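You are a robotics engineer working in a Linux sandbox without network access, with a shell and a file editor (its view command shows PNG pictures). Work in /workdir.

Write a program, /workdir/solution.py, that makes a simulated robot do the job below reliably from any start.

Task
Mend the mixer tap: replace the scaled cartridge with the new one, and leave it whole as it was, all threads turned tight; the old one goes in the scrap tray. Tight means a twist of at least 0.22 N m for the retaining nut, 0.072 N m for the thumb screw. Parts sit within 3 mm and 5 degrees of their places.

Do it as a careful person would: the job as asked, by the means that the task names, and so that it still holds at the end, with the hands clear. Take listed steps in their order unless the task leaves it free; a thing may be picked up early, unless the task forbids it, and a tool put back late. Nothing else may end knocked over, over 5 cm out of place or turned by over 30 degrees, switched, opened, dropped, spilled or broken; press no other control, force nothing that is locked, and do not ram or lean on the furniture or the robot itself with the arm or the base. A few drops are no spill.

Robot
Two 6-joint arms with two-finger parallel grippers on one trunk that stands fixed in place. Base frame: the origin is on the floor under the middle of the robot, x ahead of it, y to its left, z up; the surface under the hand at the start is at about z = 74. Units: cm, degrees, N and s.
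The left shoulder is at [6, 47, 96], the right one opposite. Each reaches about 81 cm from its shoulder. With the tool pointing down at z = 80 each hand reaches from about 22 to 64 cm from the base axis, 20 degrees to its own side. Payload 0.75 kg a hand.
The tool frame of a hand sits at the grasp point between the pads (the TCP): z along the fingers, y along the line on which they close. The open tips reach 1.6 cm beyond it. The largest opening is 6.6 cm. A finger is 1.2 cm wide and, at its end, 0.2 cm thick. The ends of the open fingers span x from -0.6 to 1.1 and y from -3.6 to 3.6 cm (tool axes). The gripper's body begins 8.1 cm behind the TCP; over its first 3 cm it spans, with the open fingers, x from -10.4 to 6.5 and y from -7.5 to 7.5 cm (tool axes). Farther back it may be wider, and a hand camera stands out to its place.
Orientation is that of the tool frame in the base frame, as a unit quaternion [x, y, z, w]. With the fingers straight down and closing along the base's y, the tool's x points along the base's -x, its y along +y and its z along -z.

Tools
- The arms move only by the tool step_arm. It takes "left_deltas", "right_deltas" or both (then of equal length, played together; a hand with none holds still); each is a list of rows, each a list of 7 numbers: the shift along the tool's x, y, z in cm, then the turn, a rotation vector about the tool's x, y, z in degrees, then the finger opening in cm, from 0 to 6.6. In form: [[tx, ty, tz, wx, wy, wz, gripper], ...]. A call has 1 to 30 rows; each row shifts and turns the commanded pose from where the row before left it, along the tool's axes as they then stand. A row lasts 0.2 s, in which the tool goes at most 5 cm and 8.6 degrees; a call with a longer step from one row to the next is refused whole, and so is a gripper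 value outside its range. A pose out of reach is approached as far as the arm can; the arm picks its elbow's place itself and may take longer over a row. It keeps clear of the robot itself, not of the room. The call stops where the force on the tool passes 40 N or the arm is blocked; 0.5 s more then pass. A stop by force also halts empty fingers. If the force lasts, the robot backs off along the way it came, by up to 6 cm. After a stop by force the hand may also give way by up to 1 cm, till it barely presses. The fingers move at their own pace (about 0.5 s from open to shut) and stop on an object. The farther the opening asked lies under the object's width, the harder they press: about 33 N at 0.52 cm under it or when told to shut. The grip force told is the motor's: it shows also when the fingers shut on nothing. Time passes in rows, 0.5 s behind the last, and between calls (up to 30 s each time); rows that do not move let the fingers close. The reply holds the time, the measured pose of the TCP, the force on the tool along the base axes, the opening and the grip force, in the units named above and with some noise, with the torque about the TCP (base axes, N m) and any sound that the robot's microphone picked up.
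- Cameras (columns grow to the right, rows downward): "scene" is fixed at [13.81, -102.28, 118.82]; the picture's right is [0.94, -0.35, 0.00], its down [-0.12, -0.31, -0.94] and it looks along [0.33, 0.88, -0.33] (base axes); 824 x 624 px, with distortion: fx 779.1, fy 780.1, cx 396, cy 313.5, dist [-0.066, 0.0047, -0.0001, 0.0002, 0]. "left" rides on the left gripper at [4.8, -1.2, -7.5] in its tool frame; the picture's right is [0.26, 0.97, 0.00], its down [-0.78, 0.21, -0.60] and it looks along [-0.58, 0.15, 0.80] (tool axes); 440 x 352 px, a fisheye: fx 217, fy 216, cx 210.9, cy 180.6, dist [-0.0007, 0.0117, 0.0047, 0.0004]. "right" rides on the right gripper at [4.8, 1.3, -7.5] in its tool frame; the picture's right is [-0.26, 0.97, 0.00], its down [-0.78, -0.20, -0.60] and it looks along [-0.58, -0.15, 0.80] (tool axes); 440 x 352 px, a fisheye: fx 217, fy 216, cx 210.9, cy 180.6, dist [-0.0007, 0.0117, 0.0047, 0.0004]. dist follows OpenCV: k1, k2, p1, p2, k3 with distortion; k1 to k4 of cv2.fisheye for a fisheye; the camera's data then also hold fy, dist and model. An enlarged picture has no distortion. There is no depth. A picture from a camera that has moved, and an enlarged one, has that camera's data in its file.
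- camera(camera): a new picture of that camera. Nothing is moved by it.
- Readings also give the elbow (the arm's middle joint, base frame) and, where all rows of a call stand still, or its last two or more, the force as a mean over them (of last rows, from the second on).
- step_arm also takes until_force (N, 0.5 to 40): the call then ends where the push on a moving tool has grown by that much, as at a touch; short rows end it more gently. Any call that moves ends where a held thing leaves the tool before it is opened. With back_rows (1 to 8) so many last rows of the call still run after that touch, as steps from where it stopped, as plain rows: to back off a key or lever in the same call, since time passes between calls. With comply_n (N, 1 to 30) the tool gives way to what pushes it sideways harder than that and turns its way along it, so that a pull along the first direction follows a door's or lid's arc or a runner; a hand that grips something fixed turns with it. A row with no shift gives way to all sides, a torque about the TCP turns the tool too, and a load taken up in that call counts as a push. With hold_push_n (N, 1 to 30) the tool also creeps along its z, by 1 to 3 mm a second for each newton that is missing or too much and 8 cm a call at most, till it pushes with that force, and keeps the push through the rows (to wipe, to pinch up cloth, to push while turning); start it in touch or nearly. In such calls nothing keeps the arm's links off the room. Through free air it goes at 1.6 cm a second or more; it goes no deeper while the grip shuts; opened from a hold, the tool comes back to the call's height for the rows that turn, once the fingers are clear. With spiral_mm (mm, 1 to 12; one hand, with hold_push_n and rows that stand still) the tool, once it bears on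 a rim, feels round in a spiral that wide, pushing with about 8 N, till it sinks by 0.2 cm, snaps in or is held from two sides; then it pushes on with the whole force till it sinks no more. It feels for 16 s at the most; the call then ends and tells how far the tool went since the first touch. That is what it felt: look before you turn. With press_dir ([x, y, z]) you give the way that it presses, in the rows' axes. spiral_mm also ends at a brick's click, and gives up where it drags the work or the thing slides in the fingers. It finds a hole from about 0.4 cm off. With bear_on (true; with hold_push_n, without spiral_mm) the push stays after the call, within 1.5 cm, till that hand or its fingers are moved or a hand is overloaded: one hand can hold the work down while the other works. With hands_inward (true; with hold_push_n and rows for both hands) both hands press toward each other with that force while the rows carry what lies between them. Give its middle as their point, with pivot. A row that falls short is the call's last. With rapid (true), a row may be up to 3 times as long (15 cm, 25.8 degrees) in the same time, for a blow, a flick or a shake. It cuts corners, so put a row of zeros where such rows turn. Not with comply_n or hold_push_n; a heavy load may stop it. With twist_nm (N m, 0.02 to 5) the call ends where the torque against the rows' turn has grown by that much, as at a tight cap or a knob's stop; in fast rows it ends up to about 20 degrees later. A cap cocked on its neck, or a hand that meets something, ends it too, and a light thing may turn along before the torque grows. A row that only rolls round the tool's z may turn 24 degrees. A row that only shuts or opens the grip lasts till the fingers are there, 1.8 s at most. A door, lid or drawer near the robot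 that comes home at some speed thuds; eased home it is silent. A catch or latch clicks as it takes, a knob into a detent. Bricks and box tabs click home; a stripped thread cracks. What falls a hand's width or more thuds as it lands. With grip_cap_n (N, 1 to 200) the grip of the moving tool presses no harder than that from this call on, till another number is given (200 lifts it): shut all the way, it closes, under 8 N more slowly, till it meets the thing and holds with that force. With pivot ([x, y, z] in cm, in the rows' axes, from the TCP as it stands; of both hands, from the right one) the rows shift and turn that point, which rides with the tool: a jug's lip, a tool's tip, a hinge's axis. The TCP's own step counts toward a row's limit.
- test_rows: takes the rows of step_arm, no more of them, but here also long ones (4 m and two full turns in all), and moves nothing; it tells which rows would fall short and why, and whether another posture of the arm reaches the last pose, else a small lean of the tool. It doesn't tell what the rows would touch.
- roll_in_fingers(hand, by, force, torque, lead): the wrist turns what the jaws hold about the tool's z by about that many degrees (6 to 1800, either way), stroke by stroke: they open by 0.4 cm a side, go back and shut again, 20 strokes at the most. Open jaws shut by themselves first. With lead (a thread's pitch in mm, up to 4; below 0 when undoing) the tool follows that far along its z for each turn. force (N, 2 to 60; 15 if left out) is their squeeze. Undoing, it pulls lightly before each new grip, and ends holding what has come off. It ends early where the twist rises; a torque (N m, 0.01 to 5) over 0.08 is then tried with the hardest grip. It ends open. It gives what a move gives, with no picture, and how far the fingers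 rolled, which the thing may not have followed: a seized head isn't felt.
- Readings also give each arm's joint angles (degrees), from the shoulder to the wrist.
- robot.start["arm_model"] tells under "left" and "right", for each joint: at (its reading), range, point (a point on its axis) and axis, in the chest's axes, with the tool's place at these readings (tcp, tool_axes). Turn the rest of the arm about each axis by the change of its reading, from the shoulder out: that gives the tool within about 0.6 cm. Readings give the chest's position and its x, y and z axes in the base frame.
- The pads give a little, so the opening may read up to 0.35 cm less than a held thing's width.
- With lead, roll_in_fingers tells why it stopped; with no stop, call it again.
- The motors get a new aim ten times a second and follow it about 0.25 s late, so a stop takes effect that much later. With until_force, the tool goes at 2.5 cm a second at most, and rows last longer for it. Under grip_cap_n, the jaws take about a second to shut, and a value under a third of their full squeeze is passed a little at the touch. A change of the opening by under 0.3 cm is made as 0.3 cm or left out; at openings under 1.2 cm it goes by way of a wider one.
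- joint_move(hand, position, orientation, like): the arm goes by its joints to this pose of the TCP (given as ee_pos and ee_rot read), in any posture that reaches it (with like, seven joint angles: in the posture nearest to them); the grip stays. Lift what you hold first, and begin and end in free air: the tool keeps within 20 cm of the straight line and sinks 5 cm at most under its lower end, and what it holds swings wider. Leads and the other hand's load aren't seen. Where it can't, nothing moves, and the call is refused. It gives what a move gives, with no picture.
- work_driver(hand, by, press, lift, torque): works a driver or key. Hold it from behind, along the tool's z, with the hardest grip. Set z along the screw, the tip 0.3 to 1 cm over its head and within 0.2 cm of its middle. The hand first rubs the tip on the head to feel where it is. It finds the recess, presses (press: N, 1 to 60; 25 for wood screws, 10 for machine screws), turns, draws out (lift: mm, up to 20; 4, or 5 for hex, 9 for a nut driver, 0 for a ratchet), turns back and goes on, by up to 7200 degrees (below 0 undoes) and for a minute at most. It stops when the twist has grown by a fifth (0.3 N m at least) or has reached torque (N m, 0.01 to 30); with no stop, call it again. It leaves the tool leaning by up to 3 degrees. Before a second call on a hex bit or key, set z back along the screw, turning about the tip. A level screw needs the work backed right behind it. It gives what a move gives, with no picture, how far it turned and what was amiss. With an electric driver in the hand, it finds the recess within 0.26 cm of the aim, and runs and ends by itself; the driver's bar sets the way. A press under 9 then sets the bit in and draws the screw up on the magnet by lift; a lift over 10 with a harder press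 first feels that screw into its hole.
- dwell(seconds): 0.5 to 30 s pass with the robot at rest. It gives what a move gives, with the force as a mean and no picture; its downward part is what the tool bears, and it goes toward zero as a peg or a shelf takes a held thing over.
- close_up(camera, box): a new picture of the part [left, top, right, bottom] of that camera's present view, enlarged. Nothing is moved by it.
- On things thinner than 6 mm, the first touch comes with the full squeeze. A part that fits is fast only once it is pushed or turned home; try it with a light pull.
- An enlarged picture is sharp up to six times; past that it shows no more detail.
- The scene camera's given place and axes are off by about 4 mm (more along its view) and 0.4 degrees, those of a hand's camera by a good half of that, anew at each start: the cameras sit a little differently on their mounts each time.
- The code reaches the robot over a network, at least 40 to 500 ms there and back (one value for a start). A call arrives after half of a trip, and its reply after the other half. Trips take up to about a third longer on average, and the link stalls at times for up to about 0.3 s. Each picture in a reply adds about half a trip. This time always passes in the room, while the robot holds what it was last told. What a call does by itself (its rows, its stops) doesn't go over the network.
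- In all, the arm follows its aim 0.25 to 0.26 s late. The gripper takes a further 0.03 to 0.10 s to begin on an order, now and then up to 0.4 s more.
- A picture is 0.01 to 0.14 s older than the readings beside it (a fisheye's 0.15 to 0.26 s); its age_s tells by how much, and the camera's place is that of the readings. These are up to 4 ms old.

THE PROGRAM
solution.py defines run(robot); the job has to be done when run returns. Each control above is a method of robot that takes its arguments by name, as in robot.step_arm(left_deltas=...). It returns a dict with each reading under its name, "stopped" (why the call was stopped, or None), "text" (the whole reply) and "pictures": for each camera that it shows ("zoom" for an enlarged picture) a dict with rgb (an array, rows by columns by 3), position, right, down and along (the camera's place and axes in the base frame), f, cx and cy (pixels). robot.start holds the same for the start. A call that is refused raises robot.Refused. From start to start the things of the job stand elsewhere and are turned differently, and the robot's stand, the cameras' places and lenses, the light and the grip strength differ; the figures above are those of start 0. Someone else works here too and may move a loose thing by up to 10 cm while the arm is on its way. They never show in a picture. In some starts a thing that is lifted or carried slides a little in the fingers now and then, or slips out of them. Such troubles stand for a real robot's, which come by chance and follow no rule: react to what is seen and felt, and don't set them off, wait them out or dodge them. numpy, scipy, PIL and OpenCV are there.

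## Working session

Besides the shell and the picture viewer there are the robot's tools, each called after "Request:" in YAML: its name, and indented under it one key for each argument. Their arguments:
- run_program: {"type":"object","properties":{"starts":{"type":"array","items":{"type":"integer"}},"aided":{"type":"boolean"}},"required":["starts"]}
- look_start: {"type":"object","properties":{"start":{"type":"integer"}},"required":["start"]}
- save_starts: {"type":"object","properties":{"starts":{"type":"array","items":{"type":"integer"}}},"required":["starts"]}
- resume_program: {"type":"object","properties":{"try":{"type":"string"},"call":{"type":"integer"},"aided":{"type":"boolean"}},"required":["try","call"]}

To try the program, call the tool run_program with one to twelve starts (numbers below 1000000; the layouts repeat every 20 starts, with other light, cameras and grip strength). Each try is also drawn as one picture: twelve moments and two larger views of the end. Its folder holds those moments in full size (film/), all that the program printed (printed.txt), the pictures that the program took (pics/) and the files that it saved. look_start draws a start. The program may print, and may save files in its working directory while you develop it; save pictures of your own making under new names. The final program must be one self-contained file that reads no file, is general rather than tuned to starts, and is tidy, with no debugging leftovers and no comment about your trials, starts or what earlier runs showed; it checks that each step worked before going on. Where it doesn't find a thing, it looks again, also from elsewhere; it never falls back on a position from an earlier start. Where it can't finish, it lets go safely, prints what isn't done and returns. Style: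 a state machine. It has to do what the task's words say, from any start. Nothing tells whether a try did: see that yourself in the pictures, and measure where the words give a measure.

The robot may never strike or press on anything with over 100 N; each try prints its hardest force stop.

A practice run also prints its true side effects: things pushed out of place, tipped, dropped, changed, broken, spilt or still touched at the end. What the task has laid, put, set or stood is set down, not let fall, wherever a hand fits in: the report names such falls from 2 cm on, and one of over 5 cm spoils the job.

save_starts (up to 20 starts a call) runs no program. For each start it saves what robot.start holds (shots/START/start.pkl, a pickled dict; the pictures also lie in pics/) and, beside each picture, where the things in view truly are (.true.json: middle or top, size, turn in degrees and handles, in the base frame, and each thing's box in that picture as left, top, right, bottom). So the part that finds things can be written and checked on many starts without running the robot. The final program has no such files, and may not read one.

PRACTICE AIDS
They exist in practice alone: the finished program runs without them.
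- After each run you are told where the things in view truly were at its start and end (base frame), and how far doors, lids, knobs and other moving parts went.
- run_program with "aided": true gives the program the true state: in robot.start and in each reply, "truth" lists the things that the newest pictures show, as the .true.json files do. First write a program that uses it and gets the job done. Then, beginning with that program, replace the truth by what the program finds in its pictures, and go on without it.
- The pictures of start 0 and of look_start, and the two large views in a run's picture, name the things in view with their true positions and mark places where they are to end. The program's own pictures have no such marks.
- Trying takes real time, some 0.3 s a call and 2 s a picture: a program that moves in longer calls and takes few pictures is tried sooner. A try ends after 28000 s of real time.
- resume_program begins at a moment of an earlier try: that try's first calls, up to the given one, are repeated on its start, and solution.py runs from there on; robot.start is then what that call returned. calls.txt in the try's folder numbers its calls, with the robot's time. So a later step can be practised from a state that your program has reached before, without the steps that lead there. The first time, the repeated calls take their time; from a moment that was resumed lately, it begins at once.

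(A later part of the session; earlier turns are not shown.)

```bash
cd /workdir/dev; cat src/60_sight.py
```

```text
# ---------------------------------------------------------------- seeing things

class Sight:
    """Finds things in the hands' pictures, and keeps the belief in step with what these show."""
    STANDING = np.array([1, 1, 0.02, 0.05, 0.05, 1])
    SLIDE = np.array([0.15, 0.05, 0.45, 1.5, 5.0, 3.0])
    PAD = shift(z=1.2)

    def __init__(self, belief):
        self.belief = belief
        self.things = set()

    def enter(self, name, parent, pose, sigma):
        self.belief.put(name, parent, pose, sigma)
        self.things.add(name)

    def clearance(self, points, *ignored):
        """How far the points are from everything that is not carried."""
        return min((SHAPES[name].distance(apply(invert(self.belief.pose(name)), points)) for name in self.things
                    if name not in ignored and self.belief.parent[name] not in self.belief.chains), default=np.inf)

    def blockers(self, arm, name=None):
        shapes = {other: SHAPES[other] for other in self.things} | {arm.side: finger_shape(arm.width)}
        return [(shape, self.belief.pose(other, arm.eye)) for other, shape in shapes.items() if other != name]

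    def in_fingers(self, name, sigma):
        """The covariance of a held thing that may have moved by `sigma`, along the tool's axes and about the pads."""
        change = carry(invert(self.PAD) @ self.belief.local[name])
        return change @ np.diag(np.square(sigma)) @ change.T

    def doubt(self, name):
        """How a thing may have moved unseen."""
        parent = self.belief.parent[name]
        if parent in self.belief.chains:
            return self.in_fingers(name, self.SLIDE)
        return np.diag(np.square([0.3, 0.3, 0, 0, 0, 3] if parent is None else np.zeros(6)))

    def fit(self, arm, view, name, least=0.55):
        """Looks for a thing in a picture near where it is believed to be, and tells how much of it was seen."""
        shape, doubt = (finger_shape(arm.width), np.zeros((6, 6))) if name == arm.side else (SHAPES[name], self.doubt(name))
        pose, spread, blockers = self.belief.pose(name, arm.eye), self.belief.spread(name, arm.eye), self.blockers(arm, name)
        fit = Fit(view, shape, pose, spread, blockers)
        if doubt.any() and (fit.share < 0.9 or fit.surprise > 2.5):
            wide = Fit(view, shape, pose, spread + doubt, blockers)
            fit = wide if wide.share > fit.share + (0.03 if fit.surprise < 4 else -0.03) else fit
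        if fit.share < least or fit.count < 20 or fit.surprise > 6:
            return 0.0
        if fit.evidence(spread + doubt) > fit.evidence(spread) + 2:
            self.belief.loosen(name, doubt)
        self.belief.update(name, arm.eye, fit.information, fit.pull)
        return fit.share

    def enlarge(self, arm, *names, room=0.6):
        """Takes a picture that just holds the named things."""
        points = []
        for name in names:
            pose = self.belief.pose(name, arm.eye)
            shape = finger_shape(arm.width) if name == arm.side else SHAPES[name]
            edges = apply(pose, shape.edges(invert(pose)[:3, 3])[:, :3])
            margin = room + 2 * np.sqrt(np.diag(self.belief.spread(name, arm.eye))[:3].max())
            margin = max(margin, 3.0 - np.ptp(edges[:, 0]) / 2)
            points += [edges + (margin, margin, 0), edges - (margin, margin, 0)]
        return arm.picture(np.vstack(points))

    def look(self, arm, *names, also=()):
        """Measures the named things in a new picture, and tells whether it showed the first of them."""
        view = self.enlarge(arm, *names)
        return [self.fit(arm, view, name) for name in (*names, *also)][0] > 0

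    def candidates(self, arm, view, name, ground, reach):
        """Likely poses of a thing that stands on the xy plane of `ground`, within `reach` of its origin."""
        shape, in_eye = SHAPES[name], invert(self.belief.pose(arm.eye)) @ ground
        headings = np.arange(0, shape.period or 1, 10) - shape.period / 2
        poses = [ground @ pose for pose in view.candidates(shape, in_eye, reach, headings, self.blockers(arm, name))]
        return [pose for pose in poses if name not in PARTS or self.clearance(apply(pose, [[0, 0, 0.8]]), name) > 0.3][:4]

    def sighted(self, arm, name, pose, sigma):
        """Enters a standing thing that was made out to `sigma` (cm) against the camera, wherever that truly is."""
        self.enter(name, None, pose, self.STANDING * [10, 10, 1, 1, 1, 20])
        self.belief.know(name, arm.eye, self.belief.pose(name, arm.eye), [sigma, sigma, np.inf, np.inf, np.inf, 5])

    def best(self, trials, least):
        """Makes each trial on the belief as it is, and keeps what came of the best one, if that is good enough."""
        before = outcome = self.belief.snapshot(), set(self.things)
        for trial in trials:
            score = trial()
            if score > least:
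                least, outcome = score, (self.belief.snapshot(), set(self.things))
            self.belief.restore(before[0])
            self.things = set(before[1])
        self.belief.restore(outcome[0])
        self.things = outcome[1]
        return outcome is not before

    def orient(self, arm, name):
        """Tries a standing thing at every heading in a new picture, and keeps the one that fits best."""
        def trial(angle):
            self.belief.local[name] = self.belief.local[name] @ turn(z=angle)
            self.belief.loosen(name, [0.05, 0.05, 0, 0, 0, 6])
            return self.fit(arm, view, name)
        view = self.enlarge(arm, name)
        return self.best([lambda angle=angle: trial(angle) for angle in range(0, SHAPES[name].period, 15)], 0.55)

    def search(self, arm, view, name, ground, reach):
        """Finds a standing thing anew."""
        def trial(pose):
            self.sighted(arm, name, pose, 0.6)
            return self.fit(arm, view, name, 0.5)
        return self.best([lambda pose=pose: trial(pose) for pose in self.candidates(arm, view, name, ground, reach)], 0.5)
```

```bash
cd /workdir/dev; sed -n 1,370p src/70_job.py
```

```text
# ---------------------------------------------------------------- the job

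class Setback(Exception):
    """A step did not work."""


class Thread(NamedTuple):
    turns: int           # from where it catches to its seat
    pitch: float
    pace: float          # degrees a row for running it in
    snug: float          # rise of the twist that tells that it is home
    step: float          # degrees at a time for tightening it
    steps: int           # over so many of those the twist is read
    tight: float         # the mean twist that leaves it well over the one asked for

    @property
    def length(self):
        return self.turns * self.pitch


class Part(NamedTuple):
    seat: float          # height of its foot over the table when it is fitted
    depth: float         # how far it slides on from the first touch to its seat
    hold: float          # height of the TCP over its foot
    width: float         # opening of the fingers on it
    rolls: tuple = ()    # headings of the hand against its own; any, if none is given
    thread: Thread = None
    press: float = 0     # opening of the fingertips that press it on, if it snaps on
    room: float = 1.6    # how much wider the fingers open to get round it


CARTRIDGE = Part(10.4, 3.0, 6.7, 0.95, (90, 0, 180, -90))
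PARTS = {
    "old": CARTRIDGE,
    "new": CARTRIDGE,
    "nut": Part(12.5, 1.4, 1.9, 4.6, thread=Thread(3, 0.2, 5.5, 0.1, 2.5, 3, 0.4)),
    "dome": Part(12.4, 1.7, 1.9, 5.16, press=3.1),
    "lever": Part(15.2, 1.8, 2.0, 4.0, (90,)),
    "screw": Part(17.5, 1.0, 1.85, 1.45, thread=Thread(4, 0.075, 11, 0.06, 4.0, 8, 0.09), room=1.25),
    "cover": Part(17.5, 0.9, 1.9, 2.3, press=0.6),
}
AS_FOUND = ["old", "nut", "dome", "lever", "screw", "cover"]
MENDED = ["new"] + AS_FOUND[1:]
HOLDER = 1.3
SEATED = np.array([0.02, 0.02, 0.03, 0.2, 0.2, 1.5])


def hand_at(point, roll):
    return shift(*point) @ turn(z=roll) @ DOWN


class Cell:
    """The two arms among the things on the table: where they may go, and how they find, take and set down a thing."""
    HIGH = 102.0
    NEAREST = 27.5    # the table reaches well nearer to the robot than this

    def __init__(self, robot):
        self.belief = Belief()
        self.sight = Sight(self.belief)
        self.right, self.left = Arm(robot, self.belief, "right"), Arm(robot, self.belief, "left")
        self.stack = list(AS_FOUND)
        self.aside = {"new"}
        self.askew = False
        self.proud = 0.0    # how far the top part stands up on its thread, going by the turns

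    def pose(self, name):
        return self.belief.pose(name)

    def held(self, arm):
        return next((name for name in self.sight.things if self.belief.parent[name] == arm.side), None)

    def safe_height(self, arm, way):
        """How high the TCP has to be to pass over everything near the points of a way."""
        name, height = self.held(arm), TABLE_Z
        hang = 1.6 if name is None else max(1.6, self.belief.local[name][2, 3] + (name == "screw"))
        for other in self.sight.things - {name}:
            corners = apply(self.pose(other), SHAPES[other].corners)
            gaps = np.linalg.norm(corners[:, None, :2] - way, axis=-1).min(axis=1)
            height = max(height, *(corners[:, 2] + 1.5 + np.where(gaps < 11, hang, np.where(gaps < 15, -5, -99))))
        return height

    def travel(self, arm, target):
        """Goes up, across and down."""
        start = arm.pose
        height = max(start[2, 3], target[2, 3], self.safe_height(arm, np.linspace(start[:2, 3], target[:2, 3], 30)))
        poses = [start]
        for pose in (shift(z=height - start[2, 3]) @ start, shift(z=height - target[2, 3]) @ target, target):
            if norm(to_twist(invert(poses[-1]) @ pose) * [1, 1, 1, 0.2, 0.2, 0.2]) > 0.3 or pose is target:
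                poses += arm.line(pose, poses[-1])
        arm.follow(poses[1:], rest=1)
        self.check_move(arm)

    def missing(self, name, what="is not where it was"):
        """Forgets where a thing is, so that it is looked for anew, and gives the setback to raise."""
        self.sight.things.discard(name)
        if self.belief.parent[name] in self.belief.chains:
            self.belief.attach(name, None, np.zeros(6))
        return Setback(f"the {name} {what}")

    def check_move(self, arm):
        name = self.held(arm)
        if name and arm.width < PARTS[name].width - 0.45:
            raise self.missing(name, "left the fingers")
        if arm.stopped:
            raise Setback(f"the {arm.side} arm was stopped: {arm.stopped}")

    def confirm(self, arm, *names, also=()):
        if not self.sight.look(arm, *names, also=also):
            raise self.missing(names[0])

    def back_off(self, arm):
        """Gets a hand straight up out of whatever it was doing."""
        if self.held(arm) is None:
            arm.grip(min(arm.OPEN, arm.width + 1.6))
        if arm.pose[2, 3] < self.HIGH - 4:
            arm.creep(0.6, 10)
            self.withdraw(arm, 6)

    def park(self, arm):
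        arm.opening = arm.OPEN if self.held(arm) is None else arm.opening
        self.travel(arm, hand_at((30, 0.75 * arm.chain.shoulder[1], self.HIGH + 2), 0))

    def view_from(self, arm, point, height, roll):
        """Brings the camera over a point, with the TCP at that height."""
        pose = hand_at((*point[:2], height), roll) @ shift(x=0.2 * (height - point[2]) - 4)
        self.travel(arm, shift(z=max(0.0, self.safe_height(arm, pose[None, :2, 3]) - height)) @ pose)

    def hunt(self, arm, name, ground, reach, height):
        """Looks for a standing thing round the origin of `ground`, from one place after another."""
        centre = ground[:3, 3]
        for x, y, swing in ((0, 0, 0), (-8, 8, 70), (-8, -8, -70), (6, 0, 0)):
            spot = centre + (x, y, 0)
            self.view_from(arm, spot, height, arm.bearing(shift(*spot)) + swing)
            around = apply(invert(self.belief.pose(arm.eye)), spot + prism(ring(10, 8), 0, 3)) if name in PARTS else None
            if self.sight.search(arm, arm.picture(around), name, ground, reach):
                return
        raise Setback(f"the {name} was not found")

    def last_place(self, name, level):
        return shift(*self.pose(name)[:2, 3], TABLE_Z + level) @ turn(z=heading(self.pose(name)))

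    def find_tray(self, ground):
        """Finds the parts tray, the screw's holder in one of its corners, and what has been put aside in it."""
        arm, sight = self.right, self.sight
        known = self.aside & sight.things
        sight.things -= {"holder", *known}
        self.hunt(arm, "tray", ground, 22, 98)

        def trial(angle):
            sight.enter("holder", "tray", turn(z=angle) @ shift(8.5, 8.5, FLOOR), sight.STANDING * [0.2, 0.2, 1, 1, 1, 1])
            self.belief.attach("holder", None, np.zeros(6))
            return sight.fit(arm, view, "holder")
        for swing in (60, -60, 0):
            view = sight.enlarge(arm, "tray")
            if sight.best([lambda angle=angle: trial(angle) for angle in (0, 90, 180, 270)], 0.55):
                break
            self.view_from(arm, self.pose("tray")[:3, 3], 94, arm.bearing(self.pose("tray")) + swing)
        else:
            raise self.missing("tray", "shows no holder")
        for name in sorted(self.aside, key=MENDED.index):
            if name == "screw" and name in known:
                sight.enter(name, "holder", shift(z=HOLDER), SEATED * 2)
                self.belief.attach(name, None, np.zeros(6))
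            else:
                sight.search(arm, view, name, self.pose("tray") @ shift(z=FLOOR), 17)

    def find_part(self, arm, name):
        if name in self.aside:
            self.find_tray(self.last_place("tray", 0))
        if name not in self.sight.things:
            self.hunt(arm, name, self.last_place(name if name in self.belief.local else "tray", FLOOR / 2), 22, 94)
            self.belief.loosen(name, [0, 0, FLOOR / 2, 0, 0, 0])
            self.aside |= {name} - {"old"}

    # ------------------------------------------------------------ the tap

    def seat(self, name):
        self.sight.enter(name, "tap", shift(z=PARTS[name].seat), SEATED)

    def top(self):
        """What can be seen at the top of the tap."""
        shown = self.stack[-1:] + ["lever"] * (self.stack[-1:] in (["screw"], ["cover"]))
        return shown + ["neck"] * (len(self.stack) < 2)

    def find_tap(self, first_view=None):
        arm, sight = self.right, self.sight
        ground = self.last_place("tap", 0) if first_view is None else shift(40, -10, TABLE_Z)
        sight.things -= {"tap", "neck", *self.stack}
        if first_view is None or not sight.search(arm, first_view, "plate", ground, 24):
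            self.hunt(arm, "plate", ground, 24, self.HIGH)
        self.view_from(arm, self.pose("plate")[:3, 3] + (0, 0, 18), self.HIGH - 1, arm.bearing(self.pose("plate")))
        view = sight.enlarge(arm, "plate", room=4)
        sight.search(arm, view, "plate", self.pose("plate"), 6)
        sight.things.remove("plate")
        plate = self.pose("plate")

        def trial(angle):
            sight.sighted(arm, "tap", plate @ turn(z=angle), 0.4)
            sight.enter("neck", "tap", shift(z=12.4), SEATED / 4)
            for name in self.stack:
                self.seat(name)
            return sight.fit(arm, view, "tap") + (sight.fit(arm, view, "lever", 0.3) if "lever" in self.stack else 0.5)
        angles = (0, 90, 180, 270) if "lever" in self.stack else [90 * round(heading(invert(plate) @ ground) / 90)]
        if not sight.best([lambda angle=angle: trial(angle) for angle in angles], 1.2):
            raise Setback("the tap was not made out")

    def over_tap(self, height, swing):
        tap = self.pose("tap")
        return hand_at(tap[:3, 3] + (0, 0, height), self.right.bearing(tap) + swing)

    def calibrate(self):
        """Looks at the tap with the hand turned several ways, which tells the errors of the arm and its camera."""
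        arm = self.right
        for height, swing in ((25, -40), (24, -130), (23, 130), (22.5, 40)):
            self.travel(arm, self.over_tap(height, swing))
            self.confirm(arm, "tap", self.top()[0], "right", also=self.top()[1:])
            self.sight.look(arm, *self.top())

    def sight_tap(self, arm):
        self.confirm(arm, "tap", self.top()[0], also=self.top()[1:])

    # ------------------------------------------------------------ taking and setting down

    def opening_for(self, name):
        return min(Arm.OPEN, PARTS[name].width + PARTS[name].room)

    def grip_pose(self, name, roll):
        return hand_at(self.pose(name)[:3, 3] + (0, 0, PARTS[name].hold), roll)

    def choose_roll(self, arm, name, wanted):
        """The hand's heading for a grip: one that the wrist can do, with room for the fingers, near the wanted one."""
        rolls = [heading(self.pose(name)) + roll for roll in PARTS[name].rolls] or wanted + np.arange(0, 360, 30)
        beneath = [name, "holder", "tap", "neck", *self.stack] if name in self.stack else [name, "holder"]

        def cost(roll):
            pose = self.grip_pose(name, roll)
            room = self.sight.clearance(apply(pose, hand_points(self.opening_for(name))), *beneath)
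            return 1000 * (abs(arm.wrist_turn(pose)) > arm.SWING + 1) - 300 * min(room, 1.0) + abs(wrap(roll - wanted))
        return min(rolls, key=cost)

    def approach(self, arm, name, wanted):
        """Brings the open fingers round a thing, looking at it on the way."""
        roll = self.choose_roll(arm, name, wanted)
        arm.opening = self.opening_for(name)
        self.travel(arm, shift(z=3.5 + (name in self.stack)) @ self.grip_pose(name, roll))
        if name in self.stack:
            self.sight_tap(arm)
            self.sight.look(arm, name)
        elif not (self.sight.orient if PARTS[name] is CARTRIDGE else self.sight.look)(arm, name):
            raise self.missing(name)
        roll = self.choose_roll(arm, name, wanted if PARTS[name].rolls else roll)
        miss = arm.miss(arm.feasible(self.grip_pose(name, roll), 1.6), 1.6)
        if norm(miss[:2]) > 0.4 or abs(miss[5]) > 5:
            arm.go(shift(z=3) @ self.grip_pose(name, roll), pace=1, rest=1)
            self.sight.look(arm, name)
        arm.go(shift(z=0.2) @ self.grip_pose(name, roll), pace=0.6)
        self.check_move(arm)

    def close_on(self, arm, name):
        """Centres the open fingers on a thing, and shuts them."""
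        if not arm.settle(self.grip_pose(name, heading(arm.pose @ DOWN)), 1.6):
            raise Setback(f"the fingers do not get round the {name}")
        arm.grip(0)
        if abs(arm.width - PARTS[name].width) > 0.35:
            width = arm.width
            arm.grip(self.opening_for(name))
            raise Setback(f"the fingers shut to {width} cm, which is not the {name}")

    def hold(self, arm, name):
        """Notes that a thing now rides between the fingers."""
        self.askew = False
        self.belief.attach(name, arm.side, np.zeros(6))
        self.belief.loosen(name, self.sight.in_fingers(name, [0.03, 0.15, 0.03, 0.4, 0.6, 2]))
        local = self.belief.local[name]
        pad = shift(z=PARTS[name].hold - 1.4)
        row = local[:3, :3][1] @ carry(pad)[:3] / 0.02
        self.belief.update(name, arm.side, np.outer(row, row), -row * (local @ pad)[1, 3] / 0.02)

    def sight_held(self, arm, name, also=()):
        self.check_move(arm)
        return self.sight.look(arm, name, also=also) or self.sight.look(arm, name)

    def pull(self, arm, name, force):
        """Takes hold of the gripped part and raises it a little, unless it is fast."""
        before = self.belief.snapshot()
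        self.hold(arm, name)
        free = arm.creep(0.5, force, spin=-12 * bool(PARTS[name].press))
        if not free:
            self.belief.restore(before)
            arm.grip(0)
        return free

    def lift(self, arm, name, height):
        arm.go(shift(z=height) @ arm.pose, pace=0.4, rest=1)
        self.sight_held(arm, name)

    def pick_up(self, arm, name, roll):
        self.approach(arm, name, roll)
        self.close_on(arm, name)
        if not self.pull(arm, name, 15):
            raise Setback(f"the {name} is stuck")
        self.aside.discard(name)
        self.lift(arm, name, 1.8 if name == "screw" else 1.2)

    def placing(self, name, pose):
        """The tool's pose that puts the held thing at `pose`."""
        return pose @ invert(self.belief.local[name])

    def upright(self, name, point, roll):
        """The pose of the held thing, standing at a point, in which the hand has that heading."""
        return shift(*point) @ turn(z=roll - heading(self.placing(name, np.eye(4)) @ DOWN))

    def set_down(self, arm, name, pose):
        tip = self.belief.local[name][2, 3]
        self.travel(arm, self.placing(name, shift(z=2.5) @ pose))
        self.sight_held(arm, name)
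        arm.go(self.placing(name, shift(z=0.7) @ pose), pace=0.5)
        arm.settle(self.placing(name, shift(z=0.5) @ pose), tip, 0.25)
        self.check_move(arm)
        if arm.creep(-1.8, 3, tip=tip):
            raise Setback(f"the {name} did not come to stand")
        self.belief.know(name, None, pose, [np.inf, np.inf, 0.08, np.inf, np.inf, np.inf])
        self.let_go(arm, name)
        self.belief.loosen(name, [0.05, 0.05, 1, 10, 10, 0.5])
        self.belief.know(name, None, shift(z=pose[2, 3] - self.pose(name)[2, 3]) @ shift(*self.pose(name)[:3, 3])
                         @ turn(z=heading(self.pose(name))), [np.inf, np.inf, 0.02, 0.05, 0.05, np.inf])
        self.withdraw(arm, 3.5)
        self.confirm(arm, name)

    def let_go(self, arm, name):
        self.belief.attach(name, None, np.full(6, 0.05))
        arm.grip(self.opening_for(name))

    def withdraw(self, arm, height):
        arm.go(shift(z=height) @ arm.pose, pace=0.8, rest=1)

    def free_place(self, name, points, roll, merit):
        """Where among the points the held thing and the hand have room, and `merit` is highest."""
        def worth(point):
            pose = self.upright(name, point, roll)
            hand = apply(self.placing(name, pose), hand_points(self.opening_for(name)))
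            room = self.sight.clearance(np.vstack([hand, apply(pose, SHAPES[name].corners)]))
            return 30 * min(room, 1.2) + 4 * min(room, 3.5) + merit(point)
        return self.upright(name, max(points, key=worth), roll)

    def put_in(self, arm, name, tray):
        """Stands the held part on a free spot in a tray."""
        roll = -90 if tray == "tray" else arm.bearing(self.pose(tray))
        self.view_from(arm, self.pose(tray)[:3, 3], 92, roll)
        self.sight_held(arm, name)
        self.confirm(arm, tray)
        x, y, _ = SHAPES[tray].corners.max(axis=0) - 3.5
        points = apply(self.pose(tray), [(x * i / 6, y * j / 6, FLOOR) for i in range(-6, 7) for j in range(-6, 7)])
        self.set_down(arm, name, self.free_place(name, points, roll, lambda point: -0.1 * norm(point - self.pose("tap")[:3, 3])))

    # ------------------------------------------------------------ fitting and threads

    def mount(self, arm, name, base, seat, roll, rest):
        """Lowers the held part onto the axis of `base` until it is `rest` cm over its seat."""
        part = PARTS[name]
        beneath = self.top() if base == "tap" else [base]
        over_stem = base == "tap" and name in ("nut", "dome")
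        clear = CARTRIDGE.seat + SHAPES["new"].corners[:, 2].max() - seat if over_stem else part.depth
        spin = heading(invert(self.pose(base)) @ self.upright(name, (0, 0, 0), roll))
        if part.rolls:
            spin = wrap(heading(self.belief.pose("new", base)), 90) if name == "lever" else 180 * round(spin / 180)

        def tool(height):
```

```bash
cd /workdir/dev; sed -n 371,720p src/70_job.py; cat tail.py; cat exp2.py
```

```text
            return self.placing(name, self.pose(base) @ shift(z=seat + height) @ turn(z=spin))

        def height():
            return self.belief.pose(name, base)[2, 3] - seat

        def check_held(*also):
            if not self.sight_held(arm, name, also):
                self.askew = True
                raise Setback(f"the {name} sits askew in the fingers")
        self.travel(arm, tool(clear + 2.5) @ shift(x=-3.5))
        check_held()
        self.confirm(arm, *(["tap", beneath[0]] if base == "tap" else beneath))
        self.sight.look(arm, *beneath)
        arm.go(tool(clear + 1.5), pace=1, rest=1)
        check_held()
        arm.go(tool(clear + 0.8), pace=0.5)
        if over_stem:
            arm.settle(tool(clear + 0.5), 1.6, 0.12)
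            arm.go(tool(part.depth + 0.8), pace=0.4, rest=1)
            check_held(*beneath)
        tip = self.belief.local[name][2, 3] + (name == "screw")
        home = rest + min(0.35, (part.depth - rest) / 2)
        for attempt, offset in enumerate([(0, 0), *ring(0.08, 4), *ring(0.16, 6)]):
            aim = shift(*offset) @ tool(0)
            arm.settle(shift(z=(height() if attempt else part.depth) + 0.3) @ aim, tip, 0.04)
            if norm(arm.miss(shift(z=height()) @ aim, tip)[:2]) > 0.3:
                break
            if arm.creep(max(rest, part.depth - 0.7) - height() - 0.1, 5, aim, tip):
                if height() > rest + 0.9:
                    arm.go(shift(z=rest + 0.6 - height()) @ arm.pose, pace=0.3)
                arm.creep(rest - height() - 0.5, 5, tip=tip)
            self.check_move(arm)
            if height() < home:
                return
        raise Setback(f"the {name} does not go on")

    def regrip(self, arm, name, last_joint):
        """Lets go of a threaded part, swings the last joint back above it, and grips it again."""
        self.belief.local[name] = shift(z=PARTS[name].seat + np.clip(self.proud, 0, PARTS[name].thread.length))
        arm.grip(self.opening_for(name))
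        arm.nudge(shift(z=1.2) @ self.grip_pose(name, heading(arm.pose @ DOWN)), 1.6)
        arm.roll(last_joint - arm.joints[5])
        self.check_move(arm)
        self.belief.loosen("tap", [0.04, 0.04, 0, 0, 0, 0.3])
        self.sight.look(arm, "tap", name)
        self.close_on(arm, name)

    def stroke(self, arm, name, angle, **options):
        before = arm.joints[5]
        arm.roll(np.clip(before + angle, -arm.SWING, arm.SWING) - before, **options)
        self.proud -= PARTS[name].thread.pitch * (arm.joints[5] - before) / 360

    def unscrew(self, arm, name):
        """Undoes the gripped part, stroke by stroke, until a light pull lifts it."""
        thread = PARTS[name].thread
        for _ in range(2 * thread.turns + 2):
            self.stroke(arm, name, -360)
            self.check_move(arm)
            if self.proud > thread.length + thread.pitch / 8:
                self.belief.local[name] = shift(z=PARTS[name].seat + thread.length)
                self.belief.loosen(name, [0.03, 0.03, 0.1, 0.5, 0.5, 0])
                if self.pull(arm, name, 6):
                    self.proud = 0.0
                    return
            self.regrip(arm, name, arm.SWING)
        raise Setback(f"the {name} does not come off")

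    def screw_in(self, arm, name):
        """Runs the gripped part down its thread, stroke by stroke, and tightens it."""
        thread = PARTS[name].thread
        for _ in range(2 * thread.turns + 6):
            arm.send([[0, 0, 0.12, 0, 0, 0]])
            angle = 360 * self.proud / thread.pitch + 30 if self.proud > 0 else 120
            self.stroke(arm, name, angle, step=thread.pace, twist_nm=thread.snug)
            if self.proud < thread.pitch / 12 and self.tighten(arm, name):
                self.proud = 0.0
                return
            self.regrip(arm, name, -arm.SWING)
        raise Setback(f"the {name} does not get tight")

    def tighten(self, arm, name):
        """Turns a part on in small steps, reading the twist at rest after each, and tells whether it got tight."""
        thread, twists = PARTS[name].thread, []
        self.regrip(arm, name, min(arm.joints[5], 100))
        for count in range(1, 17):
            arm.send([[0, 0, 0, 0, 0, thread.step], np.zeros(6), np.zeros(6)])
            twists.append(arm.torque[2])
            if count >= thread.steps and np.mean(twists[-thread.steps:]) > thread.tight:
                return True
            if count > 8 and np.mean(twists[-4:]) < 0.5 * thread.tight:
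                break
        return False

    def press_home(self, arm, name):
        """Presses a part on from above with the fingertips, until it is heard to snap."""
        top = self.pose(name)[:3, 3] + (0, 0, SHAPES[name].corners[:, 2].max() + 1.6)
        touch = hand_at(top, heading(arm.pose @ DOWN)) @ shift(x=-0.35)
        arm.go(shift(z=1.2) @ touch, pace=0.8)
        arm.settle(shift(z=0.9) @ touch, 1.6, 0.25)
        arm.grip(PARTS[name].press)
        if arm.width > PARTS[name].press + 0.3:
            raise Setback(f"the fingertips catch the {name}")
        arm.settle(shift(z=0.7) @ touch, 1.6, 0.08)
        if arm.creep(-1.6, 4, touch, 1.6):
            raise Setback(f"the fingertips do not meet the {name}")
        for force in (12, 20, 26, 31):
            arm.press(force)
            if arm.heard.rfind("snap") > arm.heard.rfind("pop"):
                return
        raise Setback(f"the {name} does not snap on")

    def inspect(self, arm, name):
        """Checks, from other sides too if need be, that the last part sits in its place."""
        for swing in (50, -50, None):
            if self.sight.look(arm, name, also=["new"] * (name in ("nut", "dome"))):
                return
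            if swing:
                self.travel(arm, self.over_tap(PARTS[name].seat + PARTS[name].hold + 4.5, swing))
                self.sight.look(arm, "tap")
        self.stack.pop()
        raise self.missing(name, "is not in its place")

    def lever_angle(self, arm):
        """Measures how far the lever, which has some play on its stem, is turned from the spout."""
        self.belief.loosen("lever", [0, 0, 0, 0, 0, 3])
        self.travel(arm, hand_at(self.pose("tap")[:3, 3] + (0, 0, 23), heading(self.pose("tap")) + 90))
        self.confirm(arm, "tap", "lever")
        if not self.sight.look(arm, "lever"):
            raise Setback("the lever was not made out")
        return heading(self.belief.pose("lever", "tap"))


class Job:
    """The state machine: each state does one step, checks it, and names the next."""
    PATIENCE = 12

    def __init__(self, robot):
        self.cell = Cell(robot)
        self.calibrated = self.scrapped = self.loose = False
        self.setbacks = 0

    def run(self):
        state = self.survey
        while state:
            state = self.attempt(state)

    def attempt(self, state):
        try:
            return state()
        except Setback as setback:
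            print(f"{state.__name__}: {setback}")
            self.setbacks += 1
            return self.recover if self.setbacks <= self.PATIENCE else self.give_up

    def recover(self):
        cell = self.cell
        for arm in (cell.right, cell.left):
            cell.back_off(arm)
        return self.resume

    def resume(self):
        """Finds what has gone missing, and goes on from where things stand."""
        cell, things = self.cell, self.cell.sight.things
        if "tap" not in things:
            cell.park(cell.left)
            cell.find_tap()
        if not self.calibrated:
            return self.calibrate
        if not {"tray", "holder", "scrap"} <= cell.sight.things:
            return self.survey_trays
        if self.lost():
            return self.retrieve
        in_hand = cell.held(cell.right)
        if "old" in cell.stack:
            return self.put_aside if in_hand else self.take_off
        if not self.scrapped:
            return self.hand_over if in_hand else self.scrap if cell.held(cell.left) else self.take_over
        if in_hand:
            return self.put_aside if cell.askew else self.fit
        return self.fasten if self.loose else self.straighten if cell.stack == MENDED else self.fetch

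    def lost(self):
        return [name for name in PARTS if name not in self.cell.sight.things and not (name == "old" and self.scrapped)]

    def retrieve(self):
        cell, name = self.cell, self.lost()[0]
        arm, other = (cell.left, cell.right) if name == "old" and cell.pose(name)[1, 3] > -8 else (cell.right, cell.left)
        cell.park(other)
        cell.find_part(arm, name)
        return self.resume

    def survey(self):
        cell, arm = self.cell, self.cell.right
        cell.belief.put("tray", None, shift(40, -42, TABLE_Z) @ turn(z=-90), np.ones(6))
        cell.belief.put("scrap", None, shift(38, 20, TABLE_Z), np.ones(6))
        cell.belief.put("tap", None, shift(40, -10, TABLE_Z), np.ones(6))
        cell.sight.search(arm, arm.lens, "tray", cell.pose("tray"), 22)
        cell.park(cell.left)
        cell.find_tap(arm.lens)
        return self.calibrate

    def calibrate(self):
        self.cell.calibrate()
        self.calibrated = True
        return self.survey_trays

    def survey_trays(self):
        cell = self.cell
        if "scrap" not in cell.sight.things:
            cell.hunt(cell.left, "scrap", cell.last_place("scrap", 0), 22, cell.HIGH)
            cell.park(cell.left)
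        if not {"tray", "holder"} <= cell.sight.things:
            cell.find_tray(cell.last_place("tray", 0))
        return self.resume

    def take_off(self):
        cell, arm = self.cell, self.cell.right
        name, part = cell.stack[-1], PARTS[cell.stack[-1]]
        cell.approach(arm, name, arm.bearing(cell.pose("tap")) - arm.SWING + 8 if part.thread else heading(cell.pose("tap")) + 90)
        cell.close_on(arm, name)
        if part.thread:
            cell.unscrew(arm, name)
        elif not cell.pull(arm, name, 15):
            raise Setback(f"the {name} does not come off")
        cell.stack.pop()
        cell.lift(arm, name, part.depth + 0.7)
        return self.hand_over if name == "old" else self.put_aside

    def put_aside(self):
        cell, arm = self.cell, self.cell.right
        name = cell.held(arm)
        if name == "screw":
            cell.mount(arm, name, "holder", HOLDER, -90, 0.0)
            cell.let_go(arm, name)
            cell.aside.add(name)
            cell.withdraw(arm, 3)
            cell.confirm(arm, name)
        else:
            cell.put_in(arm, name, "tray")
            cell.aside.add(name)
        return self.resume

    def hand_over(self):
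        """The right arm cannot reach the scrap tray: it stands the old cartridge where the left one can take it."""
        cell = self.cell
        arm, roll = cell.right, cell.left.bearing(shift(35, 0))
        points = [np.array([x, y, TABLE_Z]) for x in np.arange(cell.NEAREST, 52) for y in range(-12, 12)
                  if arm.lack(hand_at((x, y, 84), 0)) < 0]

        def merit(point):
            return 0.3 * min(point[0], 33) - 3 * max(0, cell.left.lack(hand_at(point + (0, 0, 10), 0)))
        cell.set_down(arm, "old", cell.free_place("old", points, roll, merit))
        return self.take_over

    def take_over(self):
        cell, arm = self.cell, self.cell.left
        cell.park(cell.right)
        place = cell.pose("old")
        cell.view_from(arm, place[:3, 3] + (0, 0, 6), 90, arm.bearing(place))
        cell.sight.look(arm, "tap", "left")
        cell.pick_up(arm, "old", arm.bearing(place))
        return self.scrap

    def scrap(self):
        cell, arm = self.cell, self.cell.left
        cell.put_in(arm, "old", "scrap")
        self.scrapped = True
        cell.park(arm)
        return self.fetch

    def fetch(self):
        cell, arm = self.cell, self.cell.right
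        name = MENDED[len(cell.stack)]
        cell.pick_up(arm, name, 0 if PARTS[name].rolls else -90)
        return self.fit

    def fit(self):
        cell, arm = self.cell, self.cell.right
        name, tap = cell.held(arm), cell.pose("tap")
        part = PARTS[name]
        roll = arm.bearing(tap) if part.thread else heading(tap) + 90
        arm.heard = ""
        cell.mount(arm, name, "tap", part.seat, roll, part.thread.length if part.thread else 0.15 * bool(part.press))
        cell.belief.attach(name, "tap", np.zeros(6))
        cell.stack.append(name)
        cell.proud, self.loose = part.thread.length if part.thread else 0.0, True
        return self.fasten

    def fasten(self):
        cell, arm = self.cell, self.cell.right
        name = cell.stack[-1]
        part = PARTS[name]
        cell.seat(name)
        if arm.opening > 0:
            cell.approach(arm, name, arm.bearing(cell.pose("tap")))
            cell.close_on(arm, name)
        if part.thread:
            cell.screw_in(arm, name)
        arm.grip(cell.opening_for(name))
        if part.press:
            cell.press_home(arm, name)
        self.loose = False
        cell.withdraw(arm, 1.5 if part.press else 3.5)
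        arm.grip(cell.opening_for(name))
        cell.inspect(arm, name)
        return self.resume

    def straighten(self):
        cell, arm = self.cell, self.cell.right
        for _ in range(3):
            angle = cell.lever_angle(arm)
            if abs(angle) < 2.5:
                return self.finish
            cell.approach(arm, "lever", heading(arm.pose @ DOWN))
            cell.close_on(arm, "lever")
            arm.roll(angle, 2)
            arm.grip(cell.opening_for("lever"))
            cell.belief.local["lever"] = cell.belief.local["lever"] @ turn(z=-angle)
            cell.withdraw(arm, 3.5)
        if abs(cell.lever_angle(arm)) > 4:
            raise Setback("the lever does not stay in line with the spout")
        return self.finish

    def finish(self):
        for arm in (self.cell.right, self.cell.left):
            self.cell.park(arm)

    def give_up(self):
        """Sets down what the hands hold, gets them clear, and tells what is left to do."""
        cell = self.cell
        for arm, place in ((cell.right, "tray"), (cell.left, "scrap")):
            with contextlib.suppress(Setback):
                cell.back_off(arm)
                if cell.held(arm):
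                    cell.put_in(arm, cell.held(arm), place)
            with contextlib.suppress(Setback):
                cell.park(arm)
        done = [name for name in cell.stack[:len(cell.stack) - self.loose] if "old" not in cell.stack]
        print("Not done:", *["the old cartridge is not in the scrap tray;"] * (not self.scrapped),
              "not fitted:", ", ".join(name for name in MENDED if name not in done))


def run(robot):
    Job(robot).run()
# ---- dev instrumentation
import traceback, functools, gc, resource
L = None; LIMIT = 2600
def say(*a): print(f'[{L.n} {L.t:.0f}s]', *a, *([time.strftime('%X')] if str(a[0]).startswith(('==', 'EXC')) else []), file=L.out, flush=True)
_fits = []
_Fit0 = Fit.__init__
def _Fit1(s, *a): _Fit0(s, *a); _fits.append(s)
Fit.__init__ = _Fit1
_fit0 = Sight.fit
def _fit1(s, arm, view, name, *a):
    _fits.clear(); r = _fit0(s, arm, view, name, *a)
    f = _fits[-1] if len(_fits) > 1 and _fits[-1].share > _fits[0].share + .03 else _fits[0]
    say('   fit', name, 'OK' if r else 'FAIL', 'n', f.count, 'share', *['%.2f' % g.share for g in _fits], 'sur %.1f' % f.surprise, f.twist)
    if not hasattr(view, 'tag'):
        view.tag = f'{L.n:03d}_{name}'; view.fits = {}
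    if name not in view.fits or view.fits[name].share <= f.share: view.fits[name] = f
    cv2.imwrite(view.tag + '.jpg', overlay(view, view.fits.values(), 1), [1, 85])
    _fits.clear()
    return r
Sight.fit = _fit1
_pic0 = Arm.picture
def _pic1(s, *a):
    gc.collect(); v = _pic0(s, *a)
    open(f'{L.n:03d}.pkl', 'wb').write(dumps(dict(view=v, belief=s.belief, width=s.width, side=s.side, things=set(J.cell.sight.things), truth=L.truth)))
    return v
Arm.picture = _pic1
def _view_get(s): return {k: v for k, v in s.__dict__.items() if k not in ('log', 'light', 'fits', 'tag', 'blurred')}
View.__getstate__ = _view_get
NAMES = dict(old='scaled cartridge', new='new cartridge', nut='retaining nut', dome='dome shroud', lever='mixer lever', screw='thumb screw', cover='screw cover')
def status(a):
    return f'p{a.pose[:3, 3]} F{a.force} Tz {a.torque[2]} q6 {a.joints[5]:.1f} w {a.width} {a.squeeze} {a.stopped or ""} ' + ' '.join(l for l in L.last['text'].split('\n') if 'heard' in l)
def trace(cls, name, after=None, before=False):
    f = getattr(cls, name)
    @functools.wraps(f)
    def g(s, *a, **k):
        short = [x.side if isinstance(x, Arm) else round(x, 2) if isinstance(x, float) else x for x in a if not isinstance(x, (np.ndarray, View, list))]
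        if before: say(name, *short)
        r = f(s, *a, **k)
        if after: say(' ', name, *short, '->', *after(s, a, r))
        return r
    setattr(cls, name, g)
for n in ('approach', 'mount', 'set_down', 'unscrew', 'screw_in', 'tighten', 'hunt', 'find_tray', 'find_tap', 'calibrate'): trace(Cell, n, before=True)
trace(Arm, 'settle', lambda s, a, r: [r, s.miss(a[0], a[1] if len(a) > 1 else 0), 'elbow %.0f' % s.joints[2]])
trace(Arm, 'creep', lambda s, a, r: [r, status(s)])
trace(Arm, 'press', lambda s, a, r: [status(s)])
trace(Cell, 'lever_angle', lambda s, a, r: [r, 'truth', L.truth.get('mixer lever', {}).get('yaw'), L.truth.get('mixer body', {}).get('yaw')])
trace(Arm, 'roll', lambda s, a, r: [status(s)])
trace(Cell, 'close_on', lambda s, a, r: [status(a[0])])
trace(Cell, 'lift', lambda s, a, r: [to_twist(s.belief.local[a[1]] @ DOWN)[:3], s.belief.local[a[1]][:3, 2]])
_look0 = Sight.look
def _look1(s, arm, *names, **k):
    r = _look0(s, arm, *names, **k); n = names[0]; t = L.fresh.get(NAMES.get(n))
    if t: P = s.belief.pose(n); say('   truth', n, t['centre'], t['foot_top_z'], 'yaw', t['yaw'], 'tilt', t['tilt'], '| belief', P[:3, 3], 'yaw %.0f tilt %.1f' % (heading(P), np.degrees(np.arccos(min(1, P[2, 2])))))
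    return r
Sight.look = _look1
def drive(job, state):
    try:
        while state:
            say('== STATE', state.__name__, job.cell.stack, resource.getrusage(0).ru_maxrss // 1024, 'MB')
            open(f'state_{L.n:03d}_{state.__name__}.bin', 'wb').write(dumps((L.n, L.truth, job, state.__name__)))
            state = job.attempt(state)
            if L.t > LIMIT: print('dev time limit'); break
    except Exception as e:
        say('EXC', traceback.format_exc()); print('EXC at', L.n, repr(e))
    print('end', L.n, job.cell.stack); say('== END')
_sb = Setback.__init__
def _sb1(s, *a): _sb(s, *a); say('!! SETBACK', *a, '| truth', {k: (t['centre'], t['yaw'], t['tilt']) for k, t in L.truth.items() if 'centre' in t and 'tilt' in t})
Setback.__init__ = _sb1
_send0 = Arm.send
def _send1(s, rows, **k):
    _send0(s, rows, **k)
    if 'heard' in L.last['text'] or s.stopped: say('  **', s.side, status(s))
    elif len(rows) == 3 and rows[0][5] and not np.any(rows[1]): say('  probe', status(s))
Arm.send = _send1
Job.PATIENCE = 6
def begin(robot):
    global L, J
    L = Link(robot); L.out = open('log.txt', 'w')
    if STATE:
        L.n, tr, J, name = loads(open(STATE, 'rb').read(), L); L.truth = {**tr, **L.truth}; return getattr(J, name)
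    J = Job(L); return J.survey
def run(robot):
    state = begin(robot); drive(J, state)
import os
def drop(job, name, k):
    cell = job.cell; arm = cell.right
    tray = cell.pose('tray')
    spot = dict(new=(2,0), cover=(-7,-7), screw=(0,-5), lever=(3,7), dome=(-7,0), nut=(-7,7), old=(7,-3))[name]
    point = tray[:3, 3] + (*spot, FLOOR)
    h = [3, 6, 9, 12][k % 4]; v = [0, 0, 2.5][k // 4 % 3]
    pose = cell.upright(name, point + (0, 0, h), -90 if name != 'lever' else -90)
    cell.travel(arm, cell.placing(name, shift(y=1.5*v) @ pose))
    way = arm.pose[:3, :3].T @ np.array([0, -v, 0.])
    w = PARTS[name].width + 0.8
    arm.take(L.step_arm(right_deltas=[[*map(float, way), 0, 0, 0, g] for g in (0, w, w)] + [[0, 0, 0, 0, 0, 0, w]] * 6))
    arm.opening = 6.6
    cell.missing(name)
    cell.back_off(arm)
    cell.view_from(arm, point, 92, -90 + 40 * (k % 5))
    v_ = arm.picture()
    t = L.truth.get(NAMES[name]); say('DROP', name, 'h', h, 'v', v, 'from', point, 'fresh' if NAMES[name] in L.fresh else 'stale', t)
    arm.picture(apply(invert(cell.belief.pose(arm.eye)), point + prism(ring(10, 8), 0, 3)))
    if t: arm.picture(apply(invert(cell.belief.pose(arm.eye)), np.array(t['centre']) + prism(ring(4, 8), -1, 2)))
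def run(robot):
    state = begin(robot); job = J; cell = job.cell; arm = cell.right
    k = int(abs(robot.start['right_ee_pos'][0] * 1000 + robot.start['right_ee_pos'][1] * 100)) 
    say('cwd', os.getcwd(), k)
    try:
        while state.__name__ != 'take_off': state = job.attempt(state)
        cell.pick_up(arm, 'new', 0); drop(job, 'new', k)
        for i, name in enumerate(AS_FOUND[::-1]):
            say('== STATE', name)
            job.take_off()
            open(f'state_{L.n:03d}_drop_{name}.bin', 'wb').write(dumps((L.n, L.truth, job, 'resume')))
            drop(job, name, k + i + 1)
            open(f'state_{L.n:03d}_dropped_{name}.bin', 'wb').write(dumps((L.n, L.truth, job, 'resume')))
    except Exception as e:
        say('EXC', traceback.format_exc()); print('EXC at', L.n, repr(e))
```

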